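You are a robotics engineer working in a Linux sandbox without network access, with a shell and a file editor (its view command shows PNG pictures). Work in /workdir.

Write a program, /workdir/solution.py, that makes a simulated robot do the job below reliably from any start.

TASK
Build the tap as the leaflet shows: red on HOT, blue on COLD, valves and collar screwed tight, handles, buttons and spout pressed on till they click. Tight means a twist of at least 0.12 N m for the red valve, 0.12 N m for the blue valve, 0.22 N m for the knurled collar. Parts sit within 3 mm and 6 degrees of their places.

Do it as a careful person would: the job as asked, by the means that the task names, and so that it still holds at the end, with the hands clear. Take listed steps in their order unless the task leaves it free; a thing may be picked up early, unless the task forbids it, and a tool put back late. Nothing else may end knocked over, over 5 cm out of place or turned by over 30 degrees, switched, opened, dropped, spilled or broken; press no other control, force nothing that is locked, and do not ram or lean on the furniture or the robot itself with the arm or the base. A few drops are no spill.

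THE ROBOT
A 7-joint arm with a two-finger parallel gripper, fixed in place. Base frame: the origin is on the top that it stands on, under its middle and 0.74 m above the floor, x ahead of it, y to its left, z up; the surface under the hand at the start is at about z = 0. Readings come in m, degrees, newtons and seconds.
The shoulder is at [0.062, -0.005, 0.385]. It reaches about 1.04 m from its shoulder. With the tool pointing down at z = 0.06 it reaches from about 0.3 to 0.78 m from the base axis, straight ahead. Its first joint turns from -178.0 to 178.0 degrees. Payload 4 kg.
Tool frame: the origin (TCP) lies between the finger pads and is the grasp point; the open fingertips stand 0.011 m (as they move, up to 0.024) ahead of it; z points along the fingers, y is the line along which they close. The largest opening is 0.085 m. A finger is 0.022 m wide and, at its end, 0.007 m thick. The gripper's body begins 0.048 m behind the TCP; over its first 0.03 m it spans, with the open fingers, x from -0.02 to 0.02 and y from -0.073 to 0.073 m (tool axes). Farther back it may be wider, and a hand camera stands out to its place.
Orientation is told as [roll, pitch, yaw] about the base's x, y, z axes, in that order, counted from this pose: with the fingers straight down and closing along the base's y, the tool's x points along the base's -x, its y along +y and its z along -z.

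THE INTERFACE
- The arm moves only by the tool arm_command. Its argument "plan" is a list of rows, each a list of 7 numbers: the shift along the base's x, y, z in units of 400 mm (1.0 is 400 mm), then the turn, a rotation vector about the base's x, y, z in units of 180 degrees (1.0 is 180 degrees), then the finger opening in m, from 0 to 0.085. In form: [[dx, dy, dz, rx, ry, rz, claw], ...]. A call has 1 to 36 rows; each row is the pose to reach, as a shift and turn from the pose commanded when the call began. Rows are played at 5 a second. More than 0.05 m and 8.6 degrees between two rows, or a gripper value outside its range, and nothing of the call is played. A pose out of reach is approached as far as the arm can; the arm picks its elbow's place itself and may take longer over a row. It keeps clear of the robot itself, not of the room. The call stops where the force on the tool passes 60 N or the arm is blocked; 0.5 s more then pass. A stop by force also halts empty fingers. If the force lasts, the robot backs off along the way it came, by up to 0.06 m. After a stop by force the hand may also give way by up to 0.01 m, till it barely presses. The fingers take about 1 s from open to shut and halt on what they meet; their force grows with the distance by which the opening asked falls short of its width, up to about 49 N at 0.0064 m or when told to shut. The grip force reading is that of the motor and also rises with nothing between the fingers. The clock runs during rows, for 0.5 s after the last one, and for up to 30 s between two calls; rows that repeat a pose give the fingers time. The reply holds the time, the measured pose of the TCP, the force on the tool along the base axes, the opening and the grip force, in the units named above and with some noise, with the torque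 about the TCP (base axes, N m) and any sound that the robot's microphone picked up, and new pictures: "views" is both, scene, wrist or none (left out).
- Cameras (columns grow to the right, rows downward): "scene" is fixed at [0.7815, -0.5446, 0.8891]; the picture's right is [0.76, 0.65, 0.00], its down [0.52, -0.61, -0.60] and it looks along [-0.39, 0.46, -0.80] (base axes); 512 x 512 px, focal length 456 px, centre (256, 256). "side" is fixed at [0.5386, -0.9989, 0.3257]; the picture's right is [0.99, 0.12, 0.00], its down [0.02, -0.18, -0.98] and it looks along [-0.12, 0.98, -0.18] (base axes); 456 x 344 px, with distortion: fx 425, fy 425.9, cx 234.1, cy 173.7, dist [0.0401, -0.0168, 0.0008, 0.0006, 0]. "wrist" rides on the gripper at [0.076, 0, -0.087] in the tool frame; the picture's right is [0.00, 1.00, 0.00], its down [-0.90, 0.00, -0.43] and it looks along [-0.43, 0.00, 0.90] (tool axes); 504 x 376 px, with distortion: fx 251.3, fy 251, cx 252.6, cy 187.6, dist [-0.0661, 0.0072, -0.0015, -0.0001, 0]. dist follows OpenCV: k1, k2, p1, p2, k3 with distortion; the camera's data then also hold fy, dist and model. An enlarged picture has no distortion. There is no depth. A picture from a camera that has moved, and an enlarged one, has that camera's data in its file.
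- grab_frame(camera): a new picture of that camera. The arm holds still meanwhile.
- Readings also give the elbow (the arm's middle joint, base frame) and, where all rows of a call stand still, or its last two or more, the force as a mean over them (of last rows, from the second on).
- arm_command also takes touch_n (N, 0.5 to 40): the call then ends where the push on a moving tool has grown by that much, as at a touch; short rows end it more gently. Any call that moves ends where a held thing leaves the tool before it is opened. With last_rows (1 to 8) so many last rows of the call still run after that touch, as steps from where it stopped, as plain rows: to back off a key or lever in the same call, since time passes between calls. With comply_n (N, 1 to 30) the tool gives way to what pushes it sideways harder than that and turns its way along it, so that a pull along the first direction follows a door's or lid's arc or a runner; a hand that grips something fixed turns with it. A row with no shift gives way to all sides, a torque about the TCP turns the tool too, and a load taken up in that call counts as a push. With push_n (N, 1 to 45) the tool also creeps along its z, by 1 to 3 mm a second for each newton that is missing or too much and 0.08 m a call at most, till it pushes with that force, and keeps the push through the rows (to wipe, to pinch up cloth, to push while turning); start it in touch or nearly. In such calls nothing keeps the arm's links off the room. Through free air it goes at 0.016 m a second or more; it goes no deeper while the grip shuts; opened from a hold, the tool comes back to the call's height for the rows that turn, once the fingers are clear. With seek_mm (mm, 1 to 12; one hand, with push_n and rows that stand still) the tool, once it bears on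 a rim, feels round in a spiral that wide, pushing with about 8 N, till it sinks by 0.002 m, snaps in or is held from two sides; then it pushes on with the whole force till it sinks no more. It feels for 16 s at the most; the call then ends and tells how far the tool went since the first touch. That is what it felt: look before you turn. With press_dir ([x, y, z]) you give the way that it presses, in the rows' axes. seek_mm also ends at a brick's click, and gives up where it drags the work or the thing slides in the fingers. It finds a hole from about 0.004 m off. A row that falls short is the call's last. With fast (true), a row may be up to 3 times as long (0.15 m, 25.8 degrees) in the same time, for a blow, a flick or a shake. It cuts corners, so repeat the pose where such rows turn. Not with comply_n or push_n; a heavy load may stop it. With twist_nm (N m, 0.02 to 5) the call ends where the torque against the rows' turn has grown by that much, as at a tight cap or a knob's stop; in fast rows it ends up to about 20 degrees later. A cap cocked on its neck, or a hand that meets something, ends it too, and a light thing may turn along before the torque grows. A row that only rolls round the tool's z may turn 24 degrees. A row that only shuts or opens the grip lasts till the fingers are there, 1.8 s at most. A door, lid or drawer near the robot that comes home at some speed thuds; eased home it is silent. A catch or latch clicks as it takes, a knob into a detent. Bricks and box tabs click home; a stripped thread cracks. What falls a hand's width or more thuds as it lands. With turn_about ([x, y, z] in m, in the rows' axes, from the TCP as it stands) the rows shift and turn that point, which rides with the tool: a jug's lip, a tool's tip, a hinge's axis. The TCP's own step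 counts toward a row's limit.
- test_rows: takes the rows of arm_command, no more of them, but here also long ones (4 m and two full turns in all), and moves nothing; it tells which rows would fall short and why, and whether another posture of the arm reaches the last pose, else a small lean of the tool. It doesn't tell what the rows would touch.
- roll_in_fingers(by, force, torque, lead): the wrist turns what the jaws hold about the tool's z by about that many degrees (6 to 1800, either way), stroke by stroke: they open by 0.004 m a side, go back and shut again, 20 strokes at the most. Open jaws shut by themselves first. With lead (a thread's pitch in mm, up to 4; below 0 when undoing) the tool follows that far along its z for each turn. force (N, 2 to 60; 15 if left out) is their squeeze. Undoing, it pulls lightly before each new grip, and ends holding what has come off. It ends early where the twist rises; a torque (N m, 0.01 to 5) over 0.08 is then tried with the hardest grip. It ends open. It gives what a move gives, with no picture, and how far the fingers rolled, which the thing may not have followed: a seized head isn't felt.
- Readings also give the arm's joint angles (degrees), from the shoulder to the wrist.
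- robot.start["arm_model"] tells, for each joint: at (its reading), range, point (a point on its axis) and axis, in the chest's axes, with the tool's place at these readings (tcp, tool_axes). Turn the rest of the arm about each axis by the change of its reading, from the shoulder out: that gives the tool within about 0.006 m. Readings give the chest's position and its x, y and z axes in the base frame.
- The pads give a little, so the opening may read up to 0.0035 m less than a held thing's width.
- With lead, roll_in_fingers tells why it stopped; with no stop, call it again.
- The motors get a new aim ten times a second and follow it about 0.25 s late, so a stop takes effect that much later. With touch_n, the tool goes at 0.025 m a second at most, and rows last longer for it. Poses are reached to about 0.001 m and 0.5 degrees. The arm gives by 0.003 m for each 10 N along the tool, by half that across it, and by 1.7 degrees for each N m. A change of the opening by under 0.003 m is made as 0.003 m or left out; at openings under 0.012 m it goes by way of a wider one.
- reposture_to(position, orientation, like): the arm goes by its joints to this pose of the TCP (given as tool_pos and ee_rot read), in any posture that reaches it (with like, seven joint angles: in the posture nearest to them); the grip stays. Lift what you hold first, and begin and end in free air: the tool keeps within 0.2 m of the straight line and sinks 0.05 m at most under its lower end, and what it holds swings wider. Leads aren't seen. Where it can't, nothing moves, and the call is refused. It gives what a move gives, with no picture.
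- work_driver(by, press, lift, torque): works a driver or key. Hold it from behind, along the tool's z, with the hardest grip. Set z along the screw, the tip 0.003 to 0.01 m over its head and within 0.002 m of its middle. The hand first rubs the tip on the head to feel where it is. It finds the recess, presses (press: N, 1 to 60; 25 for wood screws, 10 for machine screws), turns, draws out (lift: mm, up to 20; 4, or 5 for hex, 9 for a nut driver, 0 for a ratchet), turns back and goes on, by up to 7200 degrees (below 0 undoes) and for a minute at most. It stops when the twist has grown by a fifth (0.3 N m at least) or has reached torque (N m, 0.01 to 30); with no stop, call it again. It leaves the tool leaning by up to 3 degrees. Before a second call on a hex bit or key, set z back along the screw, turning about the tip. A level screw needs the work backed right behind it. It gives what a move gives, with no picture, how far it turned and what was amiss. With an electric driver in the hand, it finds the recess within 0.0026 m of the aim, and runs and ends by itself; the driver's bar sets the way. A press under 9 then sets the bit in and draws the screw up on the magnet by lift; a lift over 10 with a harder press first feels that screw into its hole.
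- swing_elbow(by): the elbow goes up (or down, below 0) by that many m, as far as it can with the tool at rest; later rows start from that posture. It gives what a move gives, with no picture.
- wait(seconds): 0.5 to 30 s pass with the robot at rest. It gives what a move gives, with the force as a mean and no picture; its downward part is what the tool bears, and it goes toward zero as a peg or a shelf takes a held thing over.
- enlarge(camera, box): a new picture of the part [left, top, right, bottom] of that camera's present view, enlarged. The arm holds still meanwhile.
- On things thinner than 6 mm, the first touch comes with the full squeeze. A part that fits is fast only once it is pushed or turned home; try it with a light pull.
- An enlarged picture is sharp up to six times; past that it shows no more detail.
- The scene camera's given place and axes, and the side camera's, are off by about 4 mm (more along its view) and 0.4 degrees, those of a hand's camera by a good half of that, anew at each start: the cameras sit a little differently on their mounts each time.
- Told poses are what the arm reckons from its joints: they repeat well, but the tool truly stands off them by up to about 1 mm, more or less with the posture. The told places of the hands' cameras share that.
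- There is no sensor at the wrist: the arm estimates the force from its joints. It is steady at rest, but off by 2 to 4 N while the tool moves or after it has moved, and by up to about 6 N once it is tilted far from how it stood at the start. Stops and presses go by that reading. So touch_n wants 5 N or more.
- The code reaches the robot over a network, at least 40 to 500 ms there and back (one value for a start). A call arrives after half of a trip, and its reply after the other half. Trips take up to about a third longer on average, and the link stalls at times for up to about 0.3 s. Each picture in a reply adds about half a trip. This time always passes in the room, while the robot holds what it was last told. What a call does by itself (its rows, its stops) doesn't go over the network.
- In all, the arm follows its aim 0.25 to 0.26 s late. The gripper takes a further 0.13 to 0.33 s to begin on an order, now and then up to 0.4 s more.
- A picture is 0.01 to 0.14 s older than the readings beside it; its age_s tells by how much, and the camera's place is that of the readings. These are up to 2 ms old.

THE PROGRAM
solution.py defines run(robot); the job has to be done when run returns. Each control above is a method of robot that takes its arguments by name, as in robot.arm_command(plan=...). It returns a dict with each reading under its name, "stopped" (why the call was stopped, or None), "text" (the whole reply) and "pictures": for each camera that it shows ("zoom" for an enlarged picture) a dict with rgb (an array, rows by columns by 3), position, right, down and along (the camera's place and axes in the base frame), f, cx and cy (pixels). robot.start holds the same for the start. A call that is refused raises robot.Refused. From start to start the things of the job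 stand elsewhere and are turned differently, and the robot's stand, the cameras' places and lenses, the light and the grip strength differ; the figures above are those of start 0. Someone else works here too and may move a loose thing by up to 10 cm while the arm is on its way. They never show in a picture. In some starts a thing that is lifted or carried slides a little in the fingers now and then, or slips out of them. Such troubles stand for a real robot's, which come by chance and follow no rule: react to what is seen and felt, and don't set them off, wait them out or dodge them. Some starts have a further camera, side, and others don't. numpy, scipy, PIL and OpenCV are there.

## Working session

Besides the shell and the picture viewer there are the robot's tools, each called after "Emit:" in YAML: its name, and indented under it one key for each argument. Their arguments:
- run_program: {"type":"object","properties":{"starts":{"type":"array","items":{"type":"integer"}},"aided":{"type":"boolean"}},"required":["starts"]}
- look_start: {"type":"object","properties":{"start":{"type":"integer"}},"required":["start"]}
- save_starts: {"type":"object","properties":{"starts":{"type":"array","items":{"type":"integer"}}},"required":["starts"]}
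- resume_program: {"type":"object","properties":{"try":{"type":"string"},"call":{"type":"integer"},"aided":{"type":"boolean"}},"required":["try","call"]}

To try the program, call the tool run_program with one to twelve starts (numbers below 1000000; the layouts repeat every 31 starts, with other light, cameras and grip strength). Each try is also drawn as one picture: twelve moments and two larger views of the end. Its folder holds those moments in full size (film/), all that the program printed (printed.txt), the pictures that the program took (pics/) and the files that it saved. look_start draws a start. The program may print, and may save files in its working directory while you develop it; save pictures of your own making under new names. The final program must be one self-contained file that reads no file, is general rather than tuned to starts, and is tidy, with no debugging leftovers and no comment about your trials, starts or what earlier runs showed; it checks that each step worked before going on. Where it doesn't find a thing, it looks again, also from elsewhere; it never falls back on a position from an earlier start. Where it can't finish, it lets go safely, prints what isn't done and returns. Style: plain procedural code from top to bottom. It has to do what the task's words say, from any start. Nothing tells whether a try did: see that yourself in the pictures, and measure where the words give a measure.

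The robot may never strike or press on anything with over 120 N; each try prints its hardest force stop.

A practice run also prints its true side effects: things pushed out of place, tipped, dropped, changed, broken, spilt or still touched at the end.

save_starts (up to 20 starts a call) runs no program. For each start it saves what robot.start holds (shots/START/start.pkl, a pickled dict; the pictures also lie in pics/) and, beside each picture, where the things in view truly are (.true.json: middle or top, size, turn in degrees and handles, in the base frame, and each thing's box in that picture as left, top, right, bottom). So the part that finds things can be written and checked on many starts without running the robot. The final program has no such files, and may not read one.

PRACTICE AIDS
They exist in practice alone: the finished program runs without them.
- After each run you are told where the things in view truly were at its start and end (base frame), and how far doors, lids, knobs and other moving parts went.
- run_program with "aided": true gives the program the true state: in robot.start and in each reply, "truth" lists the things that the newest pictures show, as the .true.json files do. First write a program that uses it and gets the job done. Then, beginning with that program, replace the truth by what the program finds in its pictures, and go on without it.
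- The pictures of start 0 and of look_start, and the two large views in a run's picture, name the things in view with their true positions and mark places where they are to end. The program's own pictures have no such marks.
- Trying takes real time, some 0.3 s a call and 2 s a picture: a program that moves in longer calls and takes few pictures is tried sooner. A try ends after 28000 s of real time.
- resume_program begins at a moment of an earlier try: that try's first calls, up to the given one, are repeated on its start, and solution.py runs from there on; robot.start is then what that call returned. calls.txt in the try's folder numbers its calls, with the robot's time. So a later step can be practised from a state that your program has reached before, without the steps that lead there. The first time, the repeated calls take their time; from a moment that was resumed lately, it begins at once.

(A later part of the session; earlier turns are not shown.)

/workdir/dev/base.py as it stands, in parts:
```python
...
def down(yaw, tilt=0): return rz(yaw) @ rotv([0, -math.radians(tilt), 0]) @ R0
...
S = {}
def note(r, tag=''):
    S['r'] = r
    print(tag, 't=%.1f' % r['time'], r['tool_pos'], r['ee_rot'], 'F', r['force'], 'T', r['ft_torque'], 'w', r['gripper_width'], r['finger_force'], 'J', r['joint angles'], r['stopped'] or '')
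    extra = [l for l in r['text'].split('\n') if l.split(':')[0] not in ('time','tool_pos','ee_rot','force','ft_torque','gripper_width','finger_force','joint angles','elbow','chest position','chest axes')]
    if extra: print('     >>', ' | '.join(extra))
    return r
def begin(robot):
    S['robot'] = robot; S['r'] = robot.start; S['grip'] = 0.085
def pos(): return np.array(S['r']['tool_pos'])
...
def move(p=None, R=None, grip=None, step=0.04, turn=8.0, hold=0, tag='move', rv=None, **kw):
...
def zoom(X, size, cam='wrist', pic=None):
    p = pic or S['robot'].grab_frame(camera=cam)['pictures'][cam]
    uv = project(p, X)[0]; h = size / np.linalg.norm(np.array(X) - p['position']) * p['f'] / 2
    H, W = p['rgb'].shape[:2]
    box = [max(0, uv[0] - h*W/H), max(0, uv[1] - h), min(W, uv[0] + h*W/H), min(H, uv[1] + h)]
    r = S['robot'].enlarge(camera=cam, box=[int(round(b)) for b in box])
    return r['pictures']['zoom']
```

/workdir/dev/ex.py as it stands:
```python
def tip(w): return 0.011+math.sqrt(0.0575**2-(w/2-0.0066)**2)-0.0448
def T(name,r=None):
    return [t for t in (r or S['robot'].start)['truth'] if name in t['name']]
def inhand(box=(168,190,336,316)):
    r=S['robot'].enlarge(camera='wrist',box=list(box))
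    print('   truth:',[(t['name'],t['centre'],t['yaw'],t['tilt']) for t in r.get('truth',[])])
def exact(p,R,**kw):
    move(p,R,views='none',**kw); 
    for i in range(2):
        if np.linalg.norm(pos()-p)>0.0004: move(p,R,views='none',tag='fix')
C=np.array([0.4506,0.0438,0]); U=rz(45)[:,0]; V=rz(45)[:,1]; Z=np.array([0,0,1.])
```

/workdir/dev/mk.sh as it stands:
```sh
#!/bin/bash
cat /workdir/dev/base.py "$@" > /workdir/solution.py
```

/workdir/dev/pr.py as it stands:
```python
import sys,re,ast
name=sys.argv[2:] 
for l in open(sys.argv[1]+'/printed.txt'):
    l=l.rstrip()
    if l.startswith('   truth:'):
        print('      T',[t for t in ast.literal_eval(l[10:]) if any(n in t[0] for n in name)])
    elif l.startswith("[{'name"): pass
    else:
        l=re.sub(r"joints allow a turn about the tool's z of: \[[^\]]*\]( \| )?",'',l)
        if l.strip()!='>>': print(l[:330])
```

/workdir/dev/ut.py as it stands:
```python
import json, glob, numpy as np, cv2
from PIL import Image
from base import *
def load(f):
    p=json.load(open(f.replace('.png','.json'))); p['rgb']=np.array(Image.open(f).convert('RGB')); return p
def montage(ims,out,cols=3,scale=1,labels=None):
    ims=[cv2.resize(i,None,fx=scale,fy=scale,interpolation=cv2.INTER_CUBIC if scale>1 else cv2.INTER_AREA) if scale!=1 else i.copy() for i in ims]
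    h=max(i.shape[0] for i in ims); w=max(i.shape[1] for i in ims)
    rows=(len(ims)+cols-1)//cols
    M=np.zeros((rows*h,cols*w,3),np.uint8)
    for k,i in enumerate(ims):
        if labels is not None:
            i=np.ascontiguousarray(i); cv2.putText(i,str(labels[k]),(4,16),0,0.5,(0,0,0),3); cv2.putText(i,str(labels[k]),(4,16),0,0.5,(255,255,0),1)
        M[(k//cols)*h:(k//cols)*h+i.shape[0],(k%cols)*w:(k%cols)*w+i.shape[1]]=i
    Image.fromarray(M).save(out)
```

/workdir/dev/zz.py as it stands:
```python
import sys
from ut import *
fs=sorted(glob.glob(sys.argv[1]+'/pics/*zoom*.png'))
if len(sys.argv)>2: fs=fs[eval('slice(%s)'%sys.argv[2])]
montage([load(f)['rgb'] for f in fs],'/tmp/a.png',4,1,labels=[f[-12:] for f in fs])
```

View /tmp/a.png

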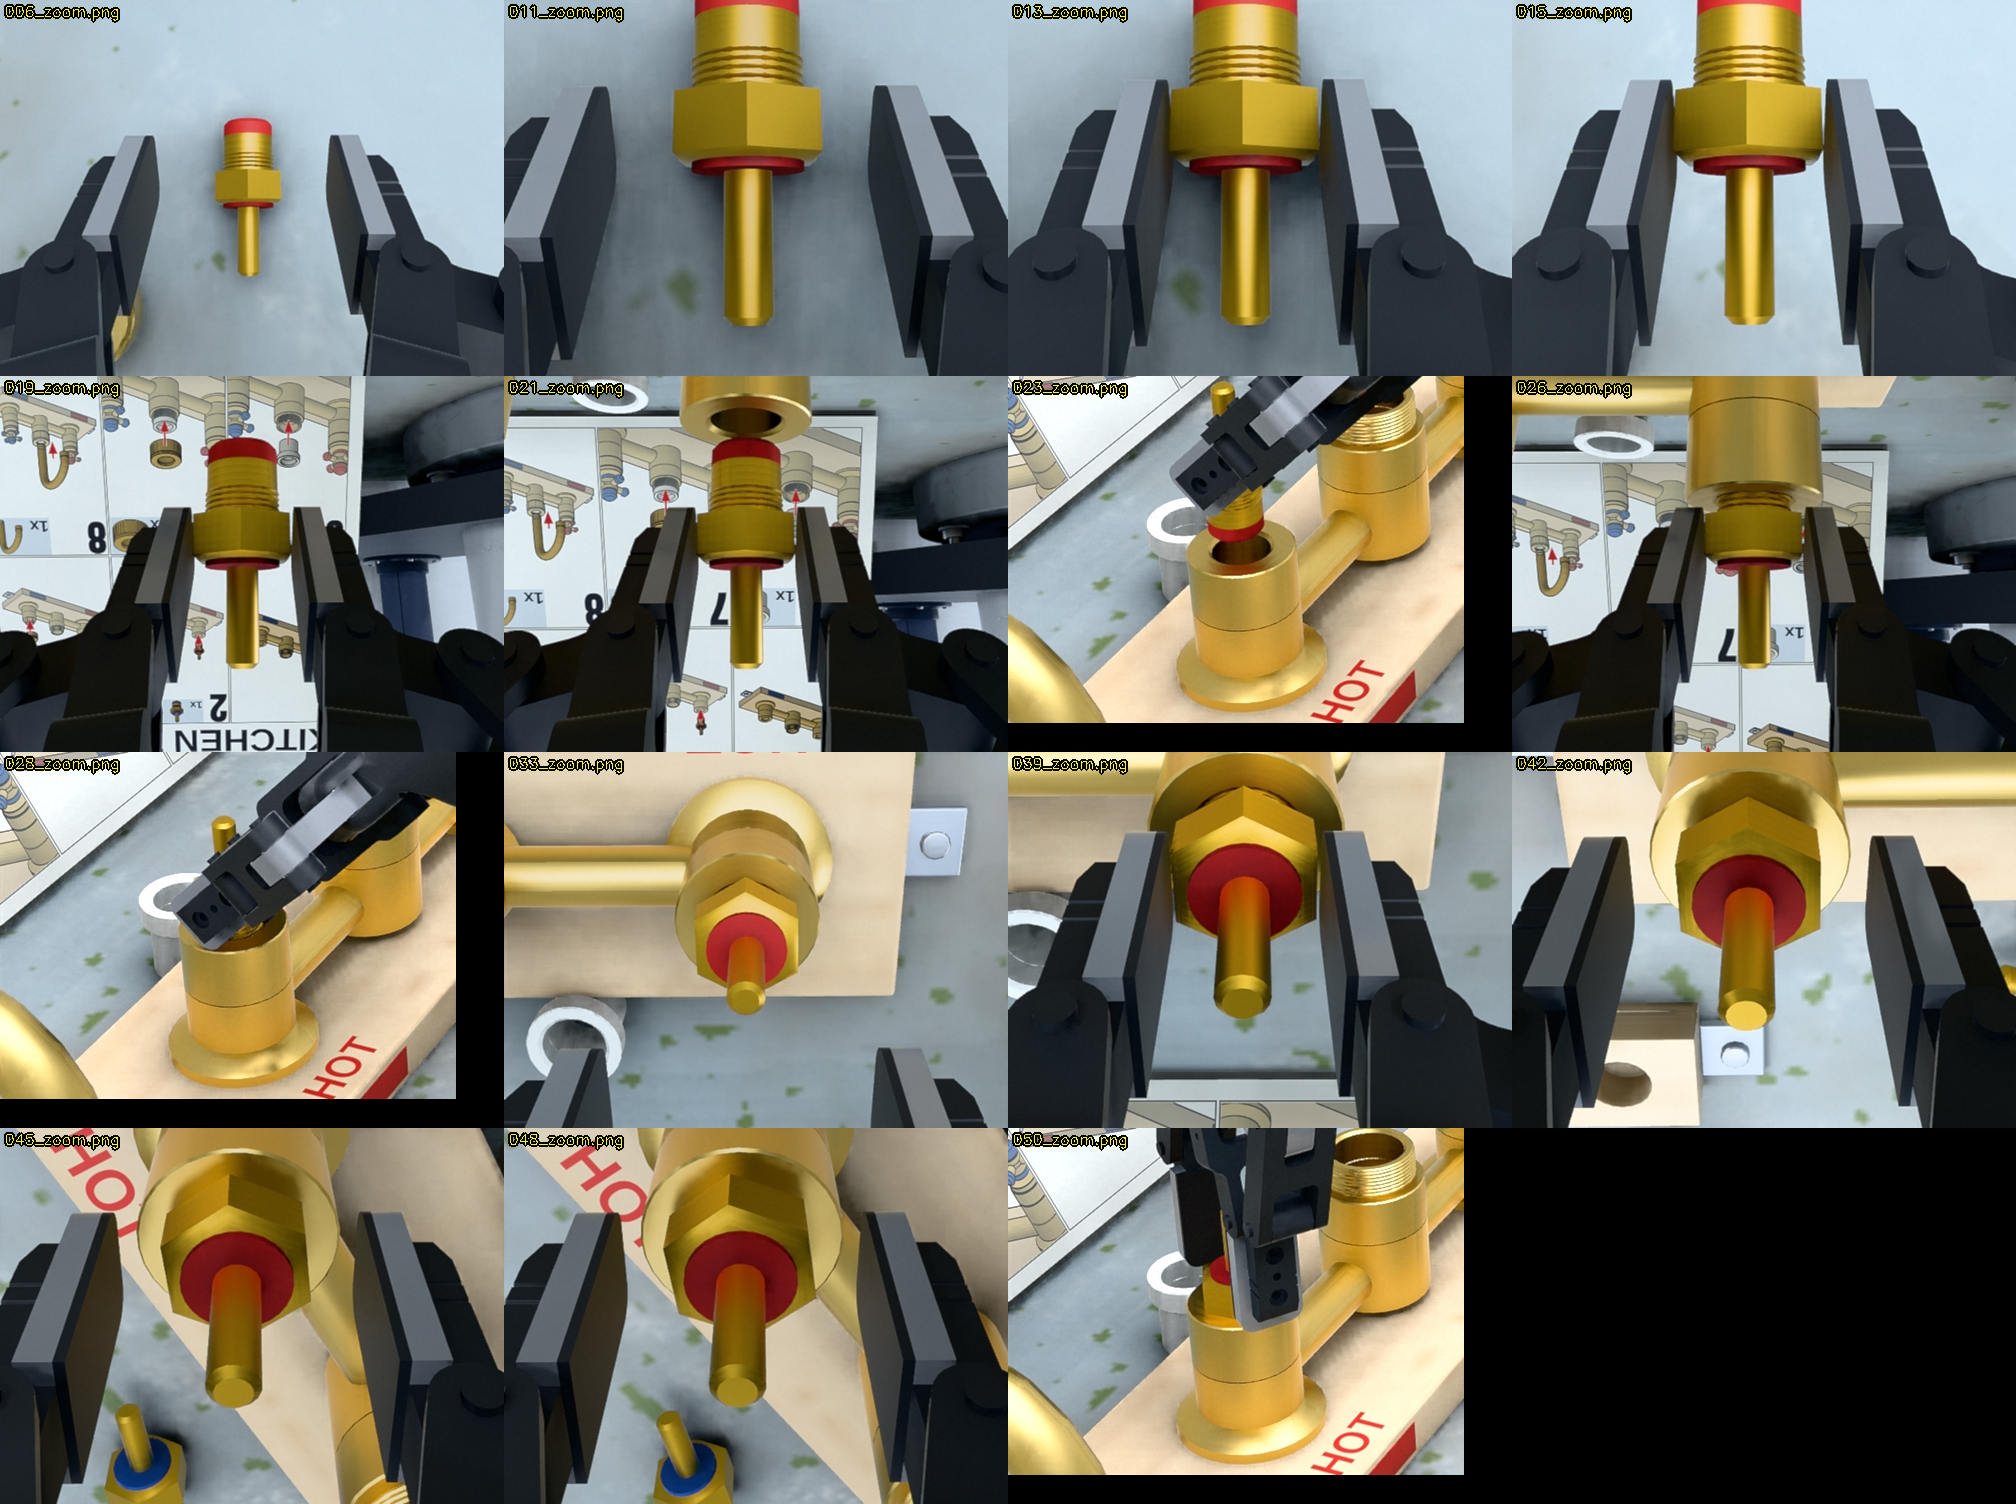

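```bash
cd /workdir/dev && cat > e5.py <<'EOF'
def yaw_of(n):
    r=S['robot'].grab_frame(camera='wrist'); return [(t['centre'],t['yaw']) for t in r['truth'] if n in t['name']]
def run(robot):
    begin(robot)
    print(yaw_of('red valve'))
    S['grip']=0.0415
    move(rv=np.array([0,0,math.radians(60)]),views='none')
    move(grip=0.0,views='none')
    print(yaw_of('red valve'))
    for i in range(16):
        move(rv=np.array([0,0,math.radians(-2)]),views='none',hold=2,tag='cw')
        print(yaw_of('red valve'))
EOF
./mk.sh ex.py e5.py
```

```text
(no output)
```

Emit:
resume_program:
  try: "006_start2"
  call: 38
  aided: true

```text
start 2: the program ran to its end; ended at 177 s after 36 calls; force stops 0; side effects: mixer hot valve is still touched; picture: runs/007_start2/film.png
truly, at the start (base frame, m): valve shroud middle [0.7, 0.107, 0.01], turned 97.0 degrees; valve shroud middle [0.498, -0.183, 0.01], turned -170.0 degrees; white spout liner middle [0.386, 0.066, 0.016], turned -62.0 degrees; red valve middle [0.543, -0.238, 0.012], turned -87.0 degrees; red cross handle middle [0.74, 0.192, 0.011], turned -132.0 degrees; red index button middle [0.609, 0.249, 0.008], turned -55.0 degrees; blue valve middle [0.526, -0.017, 0.012], turned -66.0 degrees; blue cross handle middle [0.797, 0.028, 0.011], turned 121.0 degrees; blue index button middle [0.567, -0.088, 0.008], turned -7.0 degrees; knurled collar middle [0.707, 0.303, 0.012], turned 105.0 degrees; swan neck spout middle [0.278, -0.137, 0.081], turned 45.0 degrees; leaflet middle [0.317, 0.24, 0.133], turned 45.0 degrees
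truly, at the end (base frame, m): valve shroud middle [0.7, 0.107, 0.01], turned 97.0 degrees; valve shroud middle [0.498, -0.183, 0.01], turned -170.0 degrees; white spout liner middle [0.386, 0.066, 0.016], turned -62.0 degrees; red valve middle [0.389, -0.021, 0.078], turned -134.0 degrees; red cross handle middle [0.74, 0.192, 0.011], turned -132.0 degrees; red index button middle [0.609, 0.249, 0.008], turned -55.0 degrees; blue valve middle [0.526, -0.017, 0.012], turned -66.0 degrees; blue cross handle middle [0.797, 0.028, 0.011], turned 121.0 degrees; blue index button middle [0.567, -0.088, 0.008], turned -7.0 degrees; knurled collar middle [0.707, 0.303, 0.012], turned 105.0 degrees; swan neck spout middle [0.278, -0.137, 0.081], turned 45.0 degrees; leaflet middle [0.317, 0.24, 0.133], turned 45.0 degrees
> mean force: [-0.53, -0.64, -0.1] | joints allow a turn about the tool's z of: [130.0, -360.0]
[([0.389, -0.021, 0.078], -134.0)]
cw t=165.2 [0.3885, -0.0215, 0.0971] [-0.1, -0.2, 52.0] F [-0.5, -0.7, -0.1] T [0.19, 0.13, -0.15] w 0.0252 40.9 J [14.3, 40.3, 25.0, 130.1, -53.7, 19.9, -70.8] 
     >> mean force: [-0.62, -0.77, -0.19] | joints allow a turn about the tool's z of: [120.0, -360.0]
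[([0.389, -0.021, 0.078], -134.0)]
cw t=166.8 [0.3887, -0.0213, 0.0971] [-0.1, -0.2, 50.0] F [0.2, -0.4, 0.0] T [0.1, 0.19, -0.09] w 0.0249 40.8 J [14.6, 40.4, 25.5, 130.1, -54.3, 20.2, -72.2] 
     >> mean force: [0.11, -0.55, 0.07] | joints allow a turn about the tool's z of: [120.0, -360.0]
[([0.389, -0.021, 0.078], -134.0)]
cw t=168.5 [0.3885, -0.0215, 0.0972] [-0.1, -0.2, 47.9] F [-0.3, -0.7, 0.3] T [0.17, 0.15, -0.2] w 0.0244 40.6 J [14.9, 40.5, 26.0, 130.1, -54.9, 20.5, -73.6] 
     >> mean force: [-0.12, -0.58, 0.34] | joints allow a turn about the tool's z of: [120.0, -360.0]
[([0.389, -0.021, 0.078], -134.0)]
cw t=170.2 [0.3886, -0.0214, 0.0972] [-0.1, -0.2, 46.5] F [-0.6, 0.0, 0.4] T [0.07, 0.06, 0.14] w 0.0241 40.5 J [15.2, 40.6, 26.4, 130.1, -55.3, 20.7, -74.7] 
     >> mean force: [-0.59, 0.01, 0.44] | joints allow a turn about the tool's z of: [120.0, -360.0]
[([0.389, -0.021, 0.078], -134.0)]
cw t=171.9 [0.3888, -0.0212, 0.0972] [-0.1, -0.2, 45.0] F [-0.4, -0.5, 0.6] T [0.1, 0.1, 0.59] w 0.0241 40.5 J [15.5, 40.7, 26.8, 130.1, -55.7, 21.0, -75.8] 
     >> mean force: [-0.54, -0.53, 0.6] | joints allow a turn about the tool's z of: [120.0, -360.0]
[([0.389, -0.021, 0.078], -134.0)]
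cw t=173.5 [0.3891, -0.0209, 0.0973] [-0.1, -0.2, 43.8] F [-0.8, -0.6, 0.8] T [0.08, -0.01, 0.86] w 0.0244 40.9 J [15.8, 40.7, 27.1, 130.1, -56.0, 21.2, -76.8] 
     >> mean force: [-0.87, -0.73, 0.74] | joints allow a turn about the tool's z of: [110.0, -360.0]
[([0.389, -0.021, 0.078], -134.0)]
cw t=175.2 [0.3889, -0.0211, 0.0972] [-0.1, -0.3, 42.2] F [1.0, 0.1, 0.4] T [-0.03, -0.1, 1.05] w 0.0249 41.1 J [15.9, 40.8, 27.3, 130.2, -56.7, 21.2, -77.6] 
     >> mean force: [0.57, 0.28, 0.46] | joints allow a turn about the tool's z of: [110.0, -360.0]
[([0.389, -0.021, 0.078], -134.0)]
cw t=176.9 [0.389, -0.0211, 0.0972] [-0.2, -0.3, 39.6] F [0.0, -0.6, -0.3] T [-0.2, -0.05, 0.71] w 0.0252 41.1 J [16.3, 40.9, 27.9, 130.2, -57.4, 21.5, -79.5] 
     >> mean force: [0.25, -0.48, -0.3] | joints allow a turn about the tool's z of: [110.0, -360.0]
[([0.389, -0.021, 0.078], -134.0)]
```

```bash
cd /workdir/dev && python3 pr.py ../runs/007_start2 'red valve' | grep -v '>> mean force: \[[^]]*\] | *$' | cut -c1-160
```

```text
[([0.389, -0.021, 0.078], -132.0)]
move t=148.1 [0.389, -0.0216, 0.0968] [-0.2, -0.1, 70.0] F [-0.8, 0.2, 0.6] T [-0.16, -0.05, -0.16] w 0.0412 0.1 J [11.0, 39.6, 20.4, 129.9, -47.9, 17.5, -58.5]
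move t=149.9 [0.3883, -0.0216, 0.097] [-0.2, -0.2, 69.9] F [-2.0, 0.2, 1.7] T [-0.13, -0.02, -0.23] w 0.0275 40.5 J [10.9, 39.6, 20.4, 130.0, -47.9, 17.6, -58.5
[([0.389, -0.021, 0.078], -132.0)]
cw t=151.6 [0.3883, -0.0216, 0.097] [-0.2, -0.2, 68.3] F [-1.3, -0.2, 1.2] T [-0.08, 0.03, 0.05] w 0.0275 40.5 J [11.2, 39.7, 20.8, 130.0, -48.5, 17.8, -59.6]
[([0.389, -0.021, 0.078], -134.0)]
cw t=153.2 [0.3883, -0.0216, 0.097] [-0.2, -0.1, 66.7] F [-0.8, -0.8, 0.6] T [-0.11, 0.11, 0.25] w 0.0273 40.5 J [11.5, 39.7, 21.2, 130.0, -49.0, 18.0, -60.7]
[([0.389, -0.021, 0.078], -134.0)]
cw t=154.9 [0.3884, -0.0214, 0.097] [-0.2, -0.1, 64.8] F [-0.4, 0.7, 0.2] T [-0.17, -0.02, 0.19] w 0.0273 40.9 J [11.9, 39.8, 21.7, 130.0, -49.7, 18.2, -62.0]
[([0.389, -0.021, 0.078], -134.0)]
cw t=156.6 [0.3885, -0.0213, 0.097] [-0.2, -0.2, 62.4] F [-0.1, -0.2, 0.1] T [0.04, 0.04, 0.16] w 0.0267 40.9 J [12.3, 39.9, 22.3, 130.0, -50.4, 18.5, -63.5]
[([0.389, -0.021, 0.078], -134.0)]
cw t=158.4 [0.3884, -0.0215, 0.097] [-0.2, -0.2, 60.7] F [-0.6, -0.5, 0.1] T [0.04, 0.13, 0.03] w 0.0267 41.2 J [12.6, 40.0, 22.8, 130.0, -51.0, 18.8, -64.7]
[([0.389, -0.021, 0.078], -134.0)]
cw t=160.1 [0.3884, -0.0215, 0.0971] [-0.1, -0.2, 58.3] F [0.0, -1.1, 0.4] T [0.17, 0.23, 0.0] w 0.0264 40.7 J [13.1, 40.1, 23.4, 130.1, -51.8, 19.1, -66.4]
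[([0.389, -0.021, 0.078], -134.0)]
cw t=161.8 [0.3885, -0.0214, 0.0971] [-0.1, -0.2, 56.3] F [-0.2, -1.0, -0.1] T [0.12, 0.18, 0.0] w 0.0261 40.6 J [13.5, 40.1, 23.9, 130.1, -52.4, 19.3, -67.7]
[([0.389, -0.021, 0.078], -134.0)]
cw t=163.5 [0.3885, -0.0214, 0.0971] [-0.1, -0.2, 54.2] F [-0.6, -0.7, -0.1] T [0.13, 0.1, -0.02] w 0.0255 40.5 J [13.9, 40.2, 24.4, 130.1, -53.0, 19.6, -69.2]
[([0.389, -0.021, 0.078], -134.0)]
cw t=165.2 [0.3885, -0.0215, 0.0971] [-0.1, -0.2, 52.0] F [-0.5, -0.7, -0.1] T [0.19, 0.13, -0.15] w 0.0252 40.9 J [14.3, 40.3, 25.0, 130.1, -53.7, 19.9, -70.8]
[([0.389, -0.021, 0.078], -134.0)]
cw t=166.8 [0.3887, -0.0213, 0.0971] [-0.1, -0.2, 50.0] F [0.2, -0.4, 0.0] T [0.1, 0.19, -0.09] w 0.0249 40.8 J [14.6, 40.4, 25.5, 130.1, -54.3, 20.2, -72.2]
[([0.389, -0.021, 0.078], -134.0)]
cw t=168.5 [0.3885, -0.0215, 0.0972] [-0.1, -0.2, 47.9] F [-0.3, -0.7, 0.3] T [0.17, 0.15, -0.2] w 0.0244 40.6 J [14.9, 40.5, 26.0, 130.1, -54.9, 20.5, -73.6]
[([0.389, -0.021, 0.078], -134.0)]
cw t=170.2 [0.3886, -0.0214, 0.0972] [-0.1, -0.2, 46.5] F [-0.6, 0.0, 0.4] T [0.07, 0.06, 0.14] w 0.0241 40.5 J [15.2, 40.6, 26.4, 130.1, -55.3, 20.7, -74.7]
[([0.389, -0.021, 0.078], -134.0)]
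cw t=171.9 [0.3888, -0.0212, 0.0972] [-0.1, -0.2, 45.0] F [-0.4, -0.5, 0.6] T [0.1, 0.1, 0.59] w 0.0241 40.5 J [15.5, 40.7, 26.8, 130.1, -55.7, 21.0, -75.8]
[([0.389, -0.021, 0.078], -134.0)]
cw t=173.5 [0.3891, -0.0209, 0.0973] [-0.1, -0.2, 43.8] F [-0.8, -0.6, 0.8] T [0.08, -0.01, 0.86] w 0.0244 40.9 J [15.8, 40.7, 27.1, 130.1, -56.0, 21.2, -76.8]
[([0.389, -0.021, 0.078], -134.0)]
cw t=175.2 [0.3889, -0.0211, 0.0972] [-0.1, -0.3, 42.2] F [1.0, 0.1, 0.4] T [-0.03, -0.1, 1.05] w 0.0249 41.1 J [15.9, 40.8, 27.3, 130.2, -56.7, 21.2, -77.6]
[([0.389, -0.021, 0.078], -134.0)]
cw t=176.9 [0.389, -0.0211, 0.0972] [-0.2, -0.3, 39.6] F [0.0, -0.6, -0.3] T [-0.2, -0.05, 0.71] w 0.0252 41.1 J [16.3, 40.9, 27.9, 130.2, -57.4, 21.5, -79.5]
[([0.389, -0.021, 0.078], -134.0)]
```

```bash
cd /workdir/dev && cat > e6.py <<'EOF'
def pick(c,yaw,w,tipz):
    R=down(yaw); g=np.array([c[0],c[1],tipz+tip(w)])
    move([*pos()[:2],0.2],views='none',grip=min(0.085,w+0.016))
    move([*c[:2],0.2],R,views='none')
    exact(g+Z*0.04,R)
    exact(g,R,step=0.02)
    move(grip=0.0,views='none'); inhand()
    move(g*[1,1,0]+Z*0.2,views='none')
    return g[2]
def push(n,**kw):
    return note(S['robot'].arm_command(plan=[[0,0,0,0,0,0,S['grip']]]*kw.pop('rows',10),push_n=n,views='none',**kw),'push')
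def run(robot):
    begin(robot); S['grip']=0.041
    t0=time.time()
    H=np.array([0.3886,-0.0214,0]); M=H+0.09*U
    move(pos()+Z*0.06,views='none')
    move(pos()+Z*0.04,down(135),views='none')
    # shroud
    h=pick([0.498,-0.183],135,0.037,0.004)
    move(H+Z*0.2,down(135),views='none')
    exact(H+Z*(h+0.11),down(135)); inhand()
    move(H+Z*(h+0.06),step=0.003,touch_n=6,views='none',tag='shroud'); print('bottom',pos()[2]-h); inhand()
    move(grip=0.05,views='none'); move(pos()+Z*0.06,views='none'); inhand((168,120,336,246))
    # handle
    h=pick([0.74,0.192],138,0.058,0.004)
    move(H+Z*0.2,down(135),views='none')
    exact(H+Z*(h+0.11),down(135)); inhand()
    move(H+Z*(h+0.08),step=0.002,touch_n=6,views='none',tag='handle'); print('bottom',pos()[2]-h); inhand()
    for n in (10,20,30,45):
        push(n); print('bottom',pos()[2]-h); inhand()
    move(pos()+Z*0.001,views='none')
    move(grip=0.075,views='none'); move(pos()+Z*0.06,views='none'); inhand((168,120,336,246))
    # button
    h=pick([0.609,0.249],135,0.019,0.005)
    move(H+Z*0.2,down(135),views='none')
    exact(H+Z*(h+0.118),down(135)); inhand()
    move(H+Z*(h+0.095),step=0.002,touch_n=6,views='none',tag='button'); print('bottom',pos()[2]-h); inhand()
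    for n in (10,20,30,45):
        push(n); print('bottom',pos()[2]-h); inhand()
    move(grip=0.035,views='none'); move(pos()+Z*0.06,views='none'); inhand((168,120,336,246))
    zoom(H+Z*0.09,0.12,'side')
    print('real',time.time()-t0)
EOF
./mk.sh ex.py e6.py
```

```text
(no output)
```

Emit:
resume_program:
  try: "006_start2"
  call: 38
  aided: true

```text
start 2: the program ran to its end; ended at 258 s after 82 calls; force stops 0; side effects: none; picture: runs/008_start2/film.png
truly, at the start (base frame, m): valve shroud middle [0.7, 0.107, 0.01], turned 97.0 degrees; valve shroud middle [0.498, -0.183, 0.01], turned -170.0 degrees; white spout liner middle [0.386, 0.066, 0.016], turned -62.0 degrees; red valve middle [0.543, -0.238, 0.012], turned -87.0 degrees; red cross handle middle [0.74, 0.192, 0.011], turned -132.0 degrees; red index button middle [0.609, 0.249, 0.008], turned -55.0 degrees; blue valve middle [0.526, -0.017, 0.012], turned -66.0 degrees; blue cross handle middle [0.797, 0.028, 0.011], turned 121.0 degrees; blue index button middle [0.567, -0.088, 0.008], turned -7.0 degrees; knurled collar middle [0.707, 0.303, 0.012], turned 105.0 degrees; swan neck spout middle [0.278, -0.137, 0.081], turned 45.0 degrees; leaflet middle [0.317, 0.24, 0.133], turned 45.0 degrees
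truly, at the end (base frame, m): valve shroud middle [0.7, 0.107, 0.01], turned 97.0 degrees; valve shroud middle [0.389, -0.021, 0.08], turned -171.0 degrees; white spout liner middle [0.386, 0.066, 0.016], turned -62.0 degrees; red cross handle middle [0.389, -0.021, 0.104], turned -135.0 degrees; red index button middle [0.389, -0.021, 0.12], turned -55.0 degrees; blue valve middle [0.526, -0.017, 0.012], turned -66.0 degrees; blue cross handle middle [0.797, 0.028, 0.011], turned 121.0 degrees; blue index button middle [0.567, -0.088, 0.008], turned -7.0 degrees; knurled collar middle [0.707, 0.303, 0.012], turned 105.0 degrees; swan neck spout middle [0.278, -0.137, 0.081], turned 45.0 degrees; leaflet middle [0.317, 0.24, 0.133], turned 45.0 degrees
89, -0.021, 0.104], -135.0, 0), ('red index button', [0.389, -0.021, 0.118], -56.0, 0), ('blue valve', [0.526, -0.017, 0.012], -66.0, 90), ('blue cross handle', [0.797, 0.028, 0.011], 121.0, 0), ('blue index button', [0.567, -0.088, 0.008], -7.0, 0), ('knurled collar', [0.707, 0.303, 0.012], 105.0, 0), ('swan neck spout', [0.278, -0.137, 0.081], 45.0, 3), ('leaflet', [0.317, 0.24, 0.133], 45.0, 0)]
push t=252.9 [0.3873, -0.0205, 0.1394] [-0.1, 0.2, 134.9] F [-12.6, 0.7, 44.5] T [0.08, 0.36, 0.09] w 0.0183 41.0 J [5.2, 31.6, 12.0, 128.8, -17.6, 20.9, -23.6] 
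     >> mean force: [-12.6, 0.7, 44.1] | joints allow a turn about the tool's z of: [210.0, -290.0]
bottom 0.1107731769988971
   truth: [('valve shroud', [0.7, 0.107, 0.01], 97.0, 0), ('valve shroud', [0.389, -0.021, 0.08], -171.0, 0), ('white spout liner', [0.386, 0.066, 0.016], -62.0, 0), ('red valve', [0.389, -0.021, 0.078], -133.0, 0), ('red cross handle', [0.389, -0.021, 0.104], -135.0, 0), ('red index button', [0.389, -0.021, 0.118], -56.0, 0), ('blue valve', [0.526, -0.017, 0.012], -66.0, 90), ('blue cross handle', [0.797, 0.028, 0.011], 121.0, 0), ('blue index button', [0.567, -0.088, 0.008], -7.0, 0), ('knurled collar', [0.707, 0.303, 0.012], 105.0, 0), ('swan neck spout', [0.278, -0.137, 0.081], 45.0, 3), ('leaflet', [0.317, 0.24, 0.133], 45.0, 0)]
move t=255.6 [0.3881, -0.0205, 0.1406] [0.1, 0.2, 134.9] F [-0.7, -0.8, 0.4] T [0.08, 0.13, -0.02] w 0.0357 0.1 J [5.6, 31.4, 12.4, 128.6, -17.4, 21.4, -23.8] 
     >> mean force: [-1.04, -0.58, 0.61] | joints allow a turn about the tool's z of: [200.0, -290.0] | heard: pop
move t=256.9 [0.3882, -0.0215, 0.1821] [0.0, 0.2, 134.9] F [-0.3, -0.2, -0.1] T [0.1, 0.15, -0.17] w 0.0357 0.0 J [8.8, 25.1, 16.5, 126.8, -13.9, 29.6, -26.7] 
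     >> joints allow a turn about the tool's z of: [210.0, -290.0]
   truth: [('valve shroud', [0.7, 0.107, 0.01], 97.0, 0), ('valve shroud', [0.389, -0.021, 0.08], -171.0, 0), ('white spout liner', [0.386, 0.066, 0.016], -62.0, 0), ('red valve', [0.389, -0.021, 0.078], -133.0, 0), ('red cross handle', [0.389, -0.021, 0.104], -135.0, 0), ('red index button', [0.389, -0.021, 0.12], -55.0, 0), ('blue valve', [0.526, -0.017, 0.012], -66.0, 90), ('blue cross handle', [0.797, 0.028, 0.011], 121.0, 0), ('blue index button', [0.567, -0.088, 0.008], -7.0, 0), ('knurled collar', [0.707, 0.303, 0.012], 105.0, 0), ('swan neck spout', [0.278, -0.137, 0.081], 45.0, 3), ('leaflet', [0.317, 0.24, 0.133], 45.0, 0)]
real 86.15344524383545
```

```bash
cd /workdir/dev && python3 pr.py ../runs/008_start2 'red ' | grep -v '>> mean force: \[[^]]*\] | *$' | grep -v '^fix' | sed 's/J \[[^]]*\]//; s/; the commanded pose now.*got//' | cut -c1-200; python3 zz.py ../runs/008_start2
```

```text
move t=146.6 [0.3886, -0.0215, 0.1575] [-0.2, -0.3, 9.8] F [-0.5, 0.6, -0.2] T [-0.02, 0.08, -0.18] w 0.0412 0.1 
move t=150.7 [0.3881, -0.0221, 0.1969] [-0.2, 0.1, 135.3] F [-0.2, 0.0, 0.5] T [0.04, 0.03, -0.12] w 0.0412 0.1 
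move t=152.1 [0.3889, -0.0218, 0.2003] [-0.2, 0.1, 135.2] F [-0.8, 0.1, -0.5] T [0.05, -0.06, -0.25] w 0.0531 0.0 
move t=153.9 [0.498, -0.1828, 0.1995] [0.0, 0.0, 135.1] F [0.0, 0.0, 0.3] T [-0.14, -0.06, -0.18] w 0.0531 0.1 
move t=155.4 [0.4971, -0.1832, 0.0661] [0.2, 0.1, 135.1] F [0.1, 0.7, -0.1] T [-0.06, 0.05, -0.03] w 0.0531 0.2 
move t=158.7 [0.4978, -0.1829, 0.0258] [0.3, 0.1, 134.8] F [-0.6, -0.1, 0.6] T [0.03, 0.0, 0.0] w 0.0531 0.2 
move t=161.2 [0.4979, -0.1833, 0.0266] [0.1, -0.2, 135.2] F [-0.7, -0.1, 0.9] T [0.05, 0.06, -0.09] w 0.0368 40.9 
      T [('red valve', [0.389, -0.021, 0.078], -132.0, 0), ('red cross handle', [0.74, 0.192, 0.011], -132.0, 0), ('red index button', [0.609, 0.249, 0.008], -55.0, 0)]
move t=163.5 [0.4981, -0.1827, 0.2002] [-0.1, 0.0, 135.2] F [-0.5, 0.1, -0.7] T [-0.09, 0.07, -0.2] w 0.0368 40.8 
move t=165.4 [0.3884, -0.0218, 0.2006] [-0.1, 0.0, 135.2] F [-1.0, -0.4, -1.4] T [0.04, -0.18, 0.01] w 0.0368 40.6 
move t=166.6 [0.3893, -0.021, 0.1353] [-0.1, 0.0, 134.7] F [-1.0, -0.4, 0.2] T [0.05, -0.06, -0.04] w 0.0368 40.0 
      T [('red valve', [0.389, -0.021, 0.078], -132.0, 0), ('red cross handle', [0.74, 0.192, 0.011], -132.0, 0), ('red index button', [0.609, 0.249, 0.008], -55.0, 0)]
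shroud t=172.8 [0.3888, -0.0215, 0.0966] [-0.1, 0.0, 134.6] F [-1.8, 1.0, 1.7] T [-0.11, -0.07, -0.06] w 0.0368 41.4  stopped in row 16: the force on the tool changed by as much as was asked
     >> stopped in row 16: the force on the tool changed by as much as was asked
bottom 0.0701448669008774
      T [('red valve', [0.389, -0.021, 0.078], -132.0, 0), ('red cross handle', [0.74, 0.192, 0.011], -132.0, 0), ('red index button', [0.609, 0.249, 0.008], -55.0, 0)]
move t=174.4 [0.3889, -0.0215, 0.0966] [0.0, 0.0, 134.7] F [-1.6, 0.8, 1.4] T [-0.12, -0.1, -0.04] w 0.0496 0.1 
move t=175.6 [0.389, -0.0217, 0.1567] [-0.2, 0.1, 134.6] F [-0.1, 0.0, 0.0] T [0.02, 0.03, -0.17] w 0.0496 0.0 
      T [('red valve', [0.389, -0.021, 0.078], -132.0, 0), ('red cross handle', [0.74, 0.192, 0.011], -132.0, 0), ('red index button', [0.609, 0.249, 0.008], -55.0, 0)]
move t=177.1 [0.3891, -0.0218, 0.2001] [-0.2, 0.1, 134.7] F [-1.2, -0.3, -0.1] T [-0.06, -0.07, -0.21] w 0.0748 0.0 
move t=180.2 [0.7392, 0.1921, 0.1998] [0.2, -0.1, 138.1] F [-0.8, -1.0, 0.7] T [-0.02, -0.23, -0.1] w 0.0748 0.1 
move t=181.7 [0.7414, 0.1925, 0.0632] [-0.2, 0.1, 138.0] F [-1.1, 0.2, 0.6] T [-0.15, -0.05, -0.12] w 0.0748 0.1 
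move t=184.7 [0.7397, 0.1933, 0.0234] [-0.1, 0.1, 138.1] F [-0.5, 0.0, 1.4] T [0.01, -0.17, -0.03] w 0.0748 0.1 
move t=188.7 [0.7403, 0.192, 0.0235] [0.3, -0.2, 137.6] F [-1.5, 0.5, 0.3] T [0.03, -0.17, -0.14] w 0.058 39.4 
      T [('red valve', [0.389, -0.021, 0.078], -132.0, 0), ('red cross handle', [0.74, 0.193, 0.011], -132.0, 1), ('red index button', [0.609, 0.249, 0.008], -55.0, 0)]
move t=190.8 [0.7393, 0.1924, 0.1996] [0.3, -0.1, 137.6] F [-0.7, 0.5, -2.0] T [-0.05, -0.04, -0.08] w 0.058 39.4 
move t=194.2 [0.3886, -0.0216, 0.2008] [0.1, 0.1, 135.3] F [-1.3, -0.6, -0.7] T [0.15, -0.16, -0.16] w 0.058 39.5 
move t=195.3 [0.3891, -0.0216, 0.1326] [0.1, 0.1, 134.8] F [-0.9, 0.9, -1.6] T [-0.17, -0.06, -0.02] w 0.058 39.3 
      T [('red valve', [0.389, -0.021, 0.078], -132.0, 0), ('red cross handle', [0.389, -0.021, 0.121], -134.0, 0), ('red index button', [0.609, 0.249, 0.008], -55.0, 0)]
handle t=200.3 [0.3882, -0.021, 0.118] [-0.2, -0.2, 135.3] F [-0.4, 0.2, 0.6] T [-0.02, 0.13, 0.02] w 0.058 39.2  stopped in row 10: the force on the tool changed by as much as was asked
     >> stopped in row 10: the force on the tool changed by as much as was asked
bottom 0.09484256426147504
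      T [('red valve', [0.389, -0.021, 0.078], -132.0, 0), ('red cross handle', [0.389, -0.021, 0.106], -134.0, 0), ('red index button', [0.609, 0.249, 0.008], -55.0, 0)]
push t=203.4 [0.3882, -0.0211, 0.1178] [-0.2, -0.2, 135.3] F [-2.2, 0.2, 10.6] T [-0.02, 0.18, 0.0] w 0.058 39.4 
bottom 0.09464256426147505
      T [('red valve', [0.389, -0.021, 0.078], -132.0, 0), ('red cross handle', [0.389, -0.021, 0.105], -134.0, 0), ('red index button', [0.609, 0.249, 0.008], -55.0, 0)]
push t=206.4 [0.3882, -0.0211, 0.1177] [-0.2, -0.2, 135.3] F [-4.0, 0.2, 21.1] T [-0.02, 0.23, 0.0] w 0.058 39.5 
bottom 0.09454256426147505
      T [('red valve', [0.389, -0.021, 0.078], -132.0, 0), ('red cross handle', [0.389, -0.021, 0.105], -134.0, 0), ('red index button', [0.609, 0.249, 0.008], -55.0, 0)]
push t=209.5 [0.389, -0.0218, 0.1073] [-0.4, 0.1, 135.3] F [-4.2, -2.6, 24.1] T [0.0, 0.04, 0.11] w 0.0577 38.7 
bottom 0.08414256426147505
      T [('red valve', [0.389, -0.021, 0.078], -132.0, 0), ('red cross handle', [0.389, -0.021, 0.105], -134.0, 0), ('red index button', [0.609, 0.249, 0.008], -55.0, 0)]
push t=212.2 [0.3885, -0.0219, 0.0775] [-0.1, 0.0, 135.1] F [-2.5, 0.3, 2.3] T [0.23, -0.43, 0.06] w 0.0519 35.8  stopped in row 9: the held thing left the tool; the commanded pose is now the measured
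     >> mean force: [-3.71, -2.74, 22.73] | heard: snap | stopped in row 9: the held thing left the tool; the commanded pose is now the measured one
bottom 0.054342564261475046
      T [('red valve', [0.389, -0.021, 0.078], -133.0, 0), ('red cross handle', [0.389, -0.021, 0.104], -135.0, 0), ('red index button', [0.609, 0.249, 0.008], -55.0, 0)]
move t=213.5 [0.3884, -0.0219, 0.0775] [-0.1, 0.0, 135.1] F [-0.1, 0.3, -3.1] T [-0.21, -0.07, 0.37] w 0.0519 34.8 
move t=215.1 [0.3887, -0.0218, 0.0782] [-0.1, 0.0, 135.1] F [-1.2, 0.0, 0.0] T [-0.04, -0.09, 0.06] w 0.0751 0.2 
move t=216.3 [0.3887, -0.0218, 0.1382] [-0.2, 0.0, 135.1] F [-0.4, -0.4, 0.1] T [0.1, 0.0, -0.15] w 0.0751 0.0 
      T [('red valve', [0.389, -0.021, 0.078], -133.0, 0), ('red cross handle', [0.389, -0.021, 0.104], -135.0, 0), ('red index button', [0.609, 0.249, 0.008], -55.0, 0)]
move t=218.3 [0.3892, -0.0218, 0.2002] [-0.1, -0.1, 135.1] F [-0.4, 0.2, -0.5] T [-0.22, 0.11, -0.32] w 0.0351 0.1 
move t=220.9 [0.6085, 0.2495, 0.1996] [0.1, -0.1, 135.2] F [-0.7, -0.7, -0.2] T [0.04, -0.21, -0.09] w 0.0351 0.1 
move t=222.4 [0.609, 0.2487, 0.069] [-0.4, 0.1, 134.6] F [-1.7, -1.1, 0.4] T [0.13, -0.17, -0.05] w 0.0351 0.0 
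move t=227.0 [0.6085, 0.2481, 0.0282] [0.0, 0.5, 135.1] F [-1.1, -0.1, 0.9] T [0.15, -0.07, -0.1] w 0.0351 0.1 
move t=229.9 [0.6092, 0.249, 0.0288] [0.1, -0.2, 135.1] F [-0.1, 0.5, -0.3] T [-0.03, 0.0, -0.11] w 0.0183 41.2 
      T [('red valve', [0.389, -0.021, 0.078], -133.0, 0), ('red cross handle', [0.389, -0.021, 0.104], -135.0, 0), ('red index button', [0.61, 0.249, 0.008], -56.0, 1)]
move t=231.9 [0.6089, 0.2489, 0.2003] [0.2, -0.2, 135.1] F [-0.2, 0.8, -0.2] T [-0.01, 0.09, -0.15] w 0.0183 40.9 
move t=234.5 [0.388, -0.0212, 0.1995] [-0.3, 0.0, 134.8] F [-1.1, 0.7, -0.2] T [0.01, 0.08, -0.06] w 0.0183 40.9 
move t=236.4 [0.3898, -0.0208, 0.1474] [-0.2, 0.1, 134.8] F [0.1, -0.5, 0.4] T [-0.03, 0.13, -0.23] w 0.0183 40.2 
      T [('red valve', [0.389, -0.021, 0.078], -133.0, 0), ('red cross handle', [0.389, -0.021, 0.104], -135.0, 0), ('red index button', [0.39, -0.022, 0.126], -56.0, 1)]
button t=240.5 [0.3874, -0.0205, 0.1399] [0.0, 0.1, 134.9] F [-0.8, -0.1, -6.2] T [0.18, 0.1, 0.08] w 0.0183 40.9  stopped in row 5: the force on the tool changed by as much as was asked
     >> heard: snap | stopped in row 5: the force on the tool changed by as much as was asked
bottom 0.1112731769988971
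      T [('red valve', [0.389, -0.021, 0.078], -133.0, 0), ('red cross handle', [0.389, -0.021, 0.104], -135.0, 0), ('red index button', [0.389, -0.021, 0.119], -56.0, 1)]
push t=243.6 [0.3874, -0.0205, 0.1396] [0.0, 0.0, 134.9] F [-6.0, 0.9, 8.0] T [0.16, 0.2, 0.07] w 0.0183 41.0 
bottom 0.11097317699889711
      T [('red valve', [0.389, -0.021, 0.078], -133.0, 0), ('red cross handle', [0.389, -0.021, 0.104], -135.0, 0), ('red index button', [0.389, -0.021, 0.119], -56.0, 0)]
push t=246.8 [0.3874, -0.0205, 0.1396] [0.0, 0.0, 134.9] F [-8.4, 0.8, 21.0] T [0.16, 0.25, 0.07] w 0.0183 40.9 
bottom 0.11097317699889711
      T [('red valve', [0.389, -0.021, 0.078], -133.0, 0), ('red cross handle', [0.389, -0.021, 0.104], -135.0, 0), ('red index button', [0.389, -0.021, 0.119], -56.0, 0)]
push t=249.8 [0.3873, -0.0205, 0.1395] [0.0, 0.1, 134.9] F [-10.3, 0.8, 31.4] T [0.1, 0.32, 0.09] w 0.0183 40.8 
bottom 0.11087317699889712
      T [('red valve', [0.389, -0.021, 0.078], -133.0, 0), ('red cross handle', [0.389, -0.021, 0.104], -135.0, 0), ('red index button', [0.389, -0.021, 0.118], -56.0, 0)]
push t=252.9 [0.3873, -0.0205, 0.1394] [-0.1, 0.2, 134.9] F [-12.6, 0.7, 44.5] T [0.08, 0.36, 0.09] w 0.0183 41.0 
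bottom 0.1107731769988971
      T [('red valve', [0.389, -0.021, 0.078], -133.0, 0), ('red cross handle', [0.389, -0.021, 0.104], -135.0, 0), ('red index button', [0.389, -0.021, 0.118], -56.0, 0)]
move t=255.6 [0.3881, -0.0205, 0.1406] [0.1, 0.2, 134.9] F [-0.7, -0.8, 0.4] T [0.08, 0.13, -0.02] w 0.0357 0.1 
     >> mean force: [-1.04, -0.58, 0.61] | heard: pop
move t=256.9 [0.3882, -0.0215, 0.1821] [0.0, 0.2, 134.9] F [-0.3, -0.2, -0.1] T [0.1, 0.15, -0.17] w 0.0357 0.0 
      T [('red valve', [0.389, -0.021, 0.078], -133.0, 0), ('red cross handle', [0.389, -0.021, 0.104], -135.0, 0), ('red index button', [0.389, -0.021, 0.12], -55.0, 0)]
real 86.15344524383545
```

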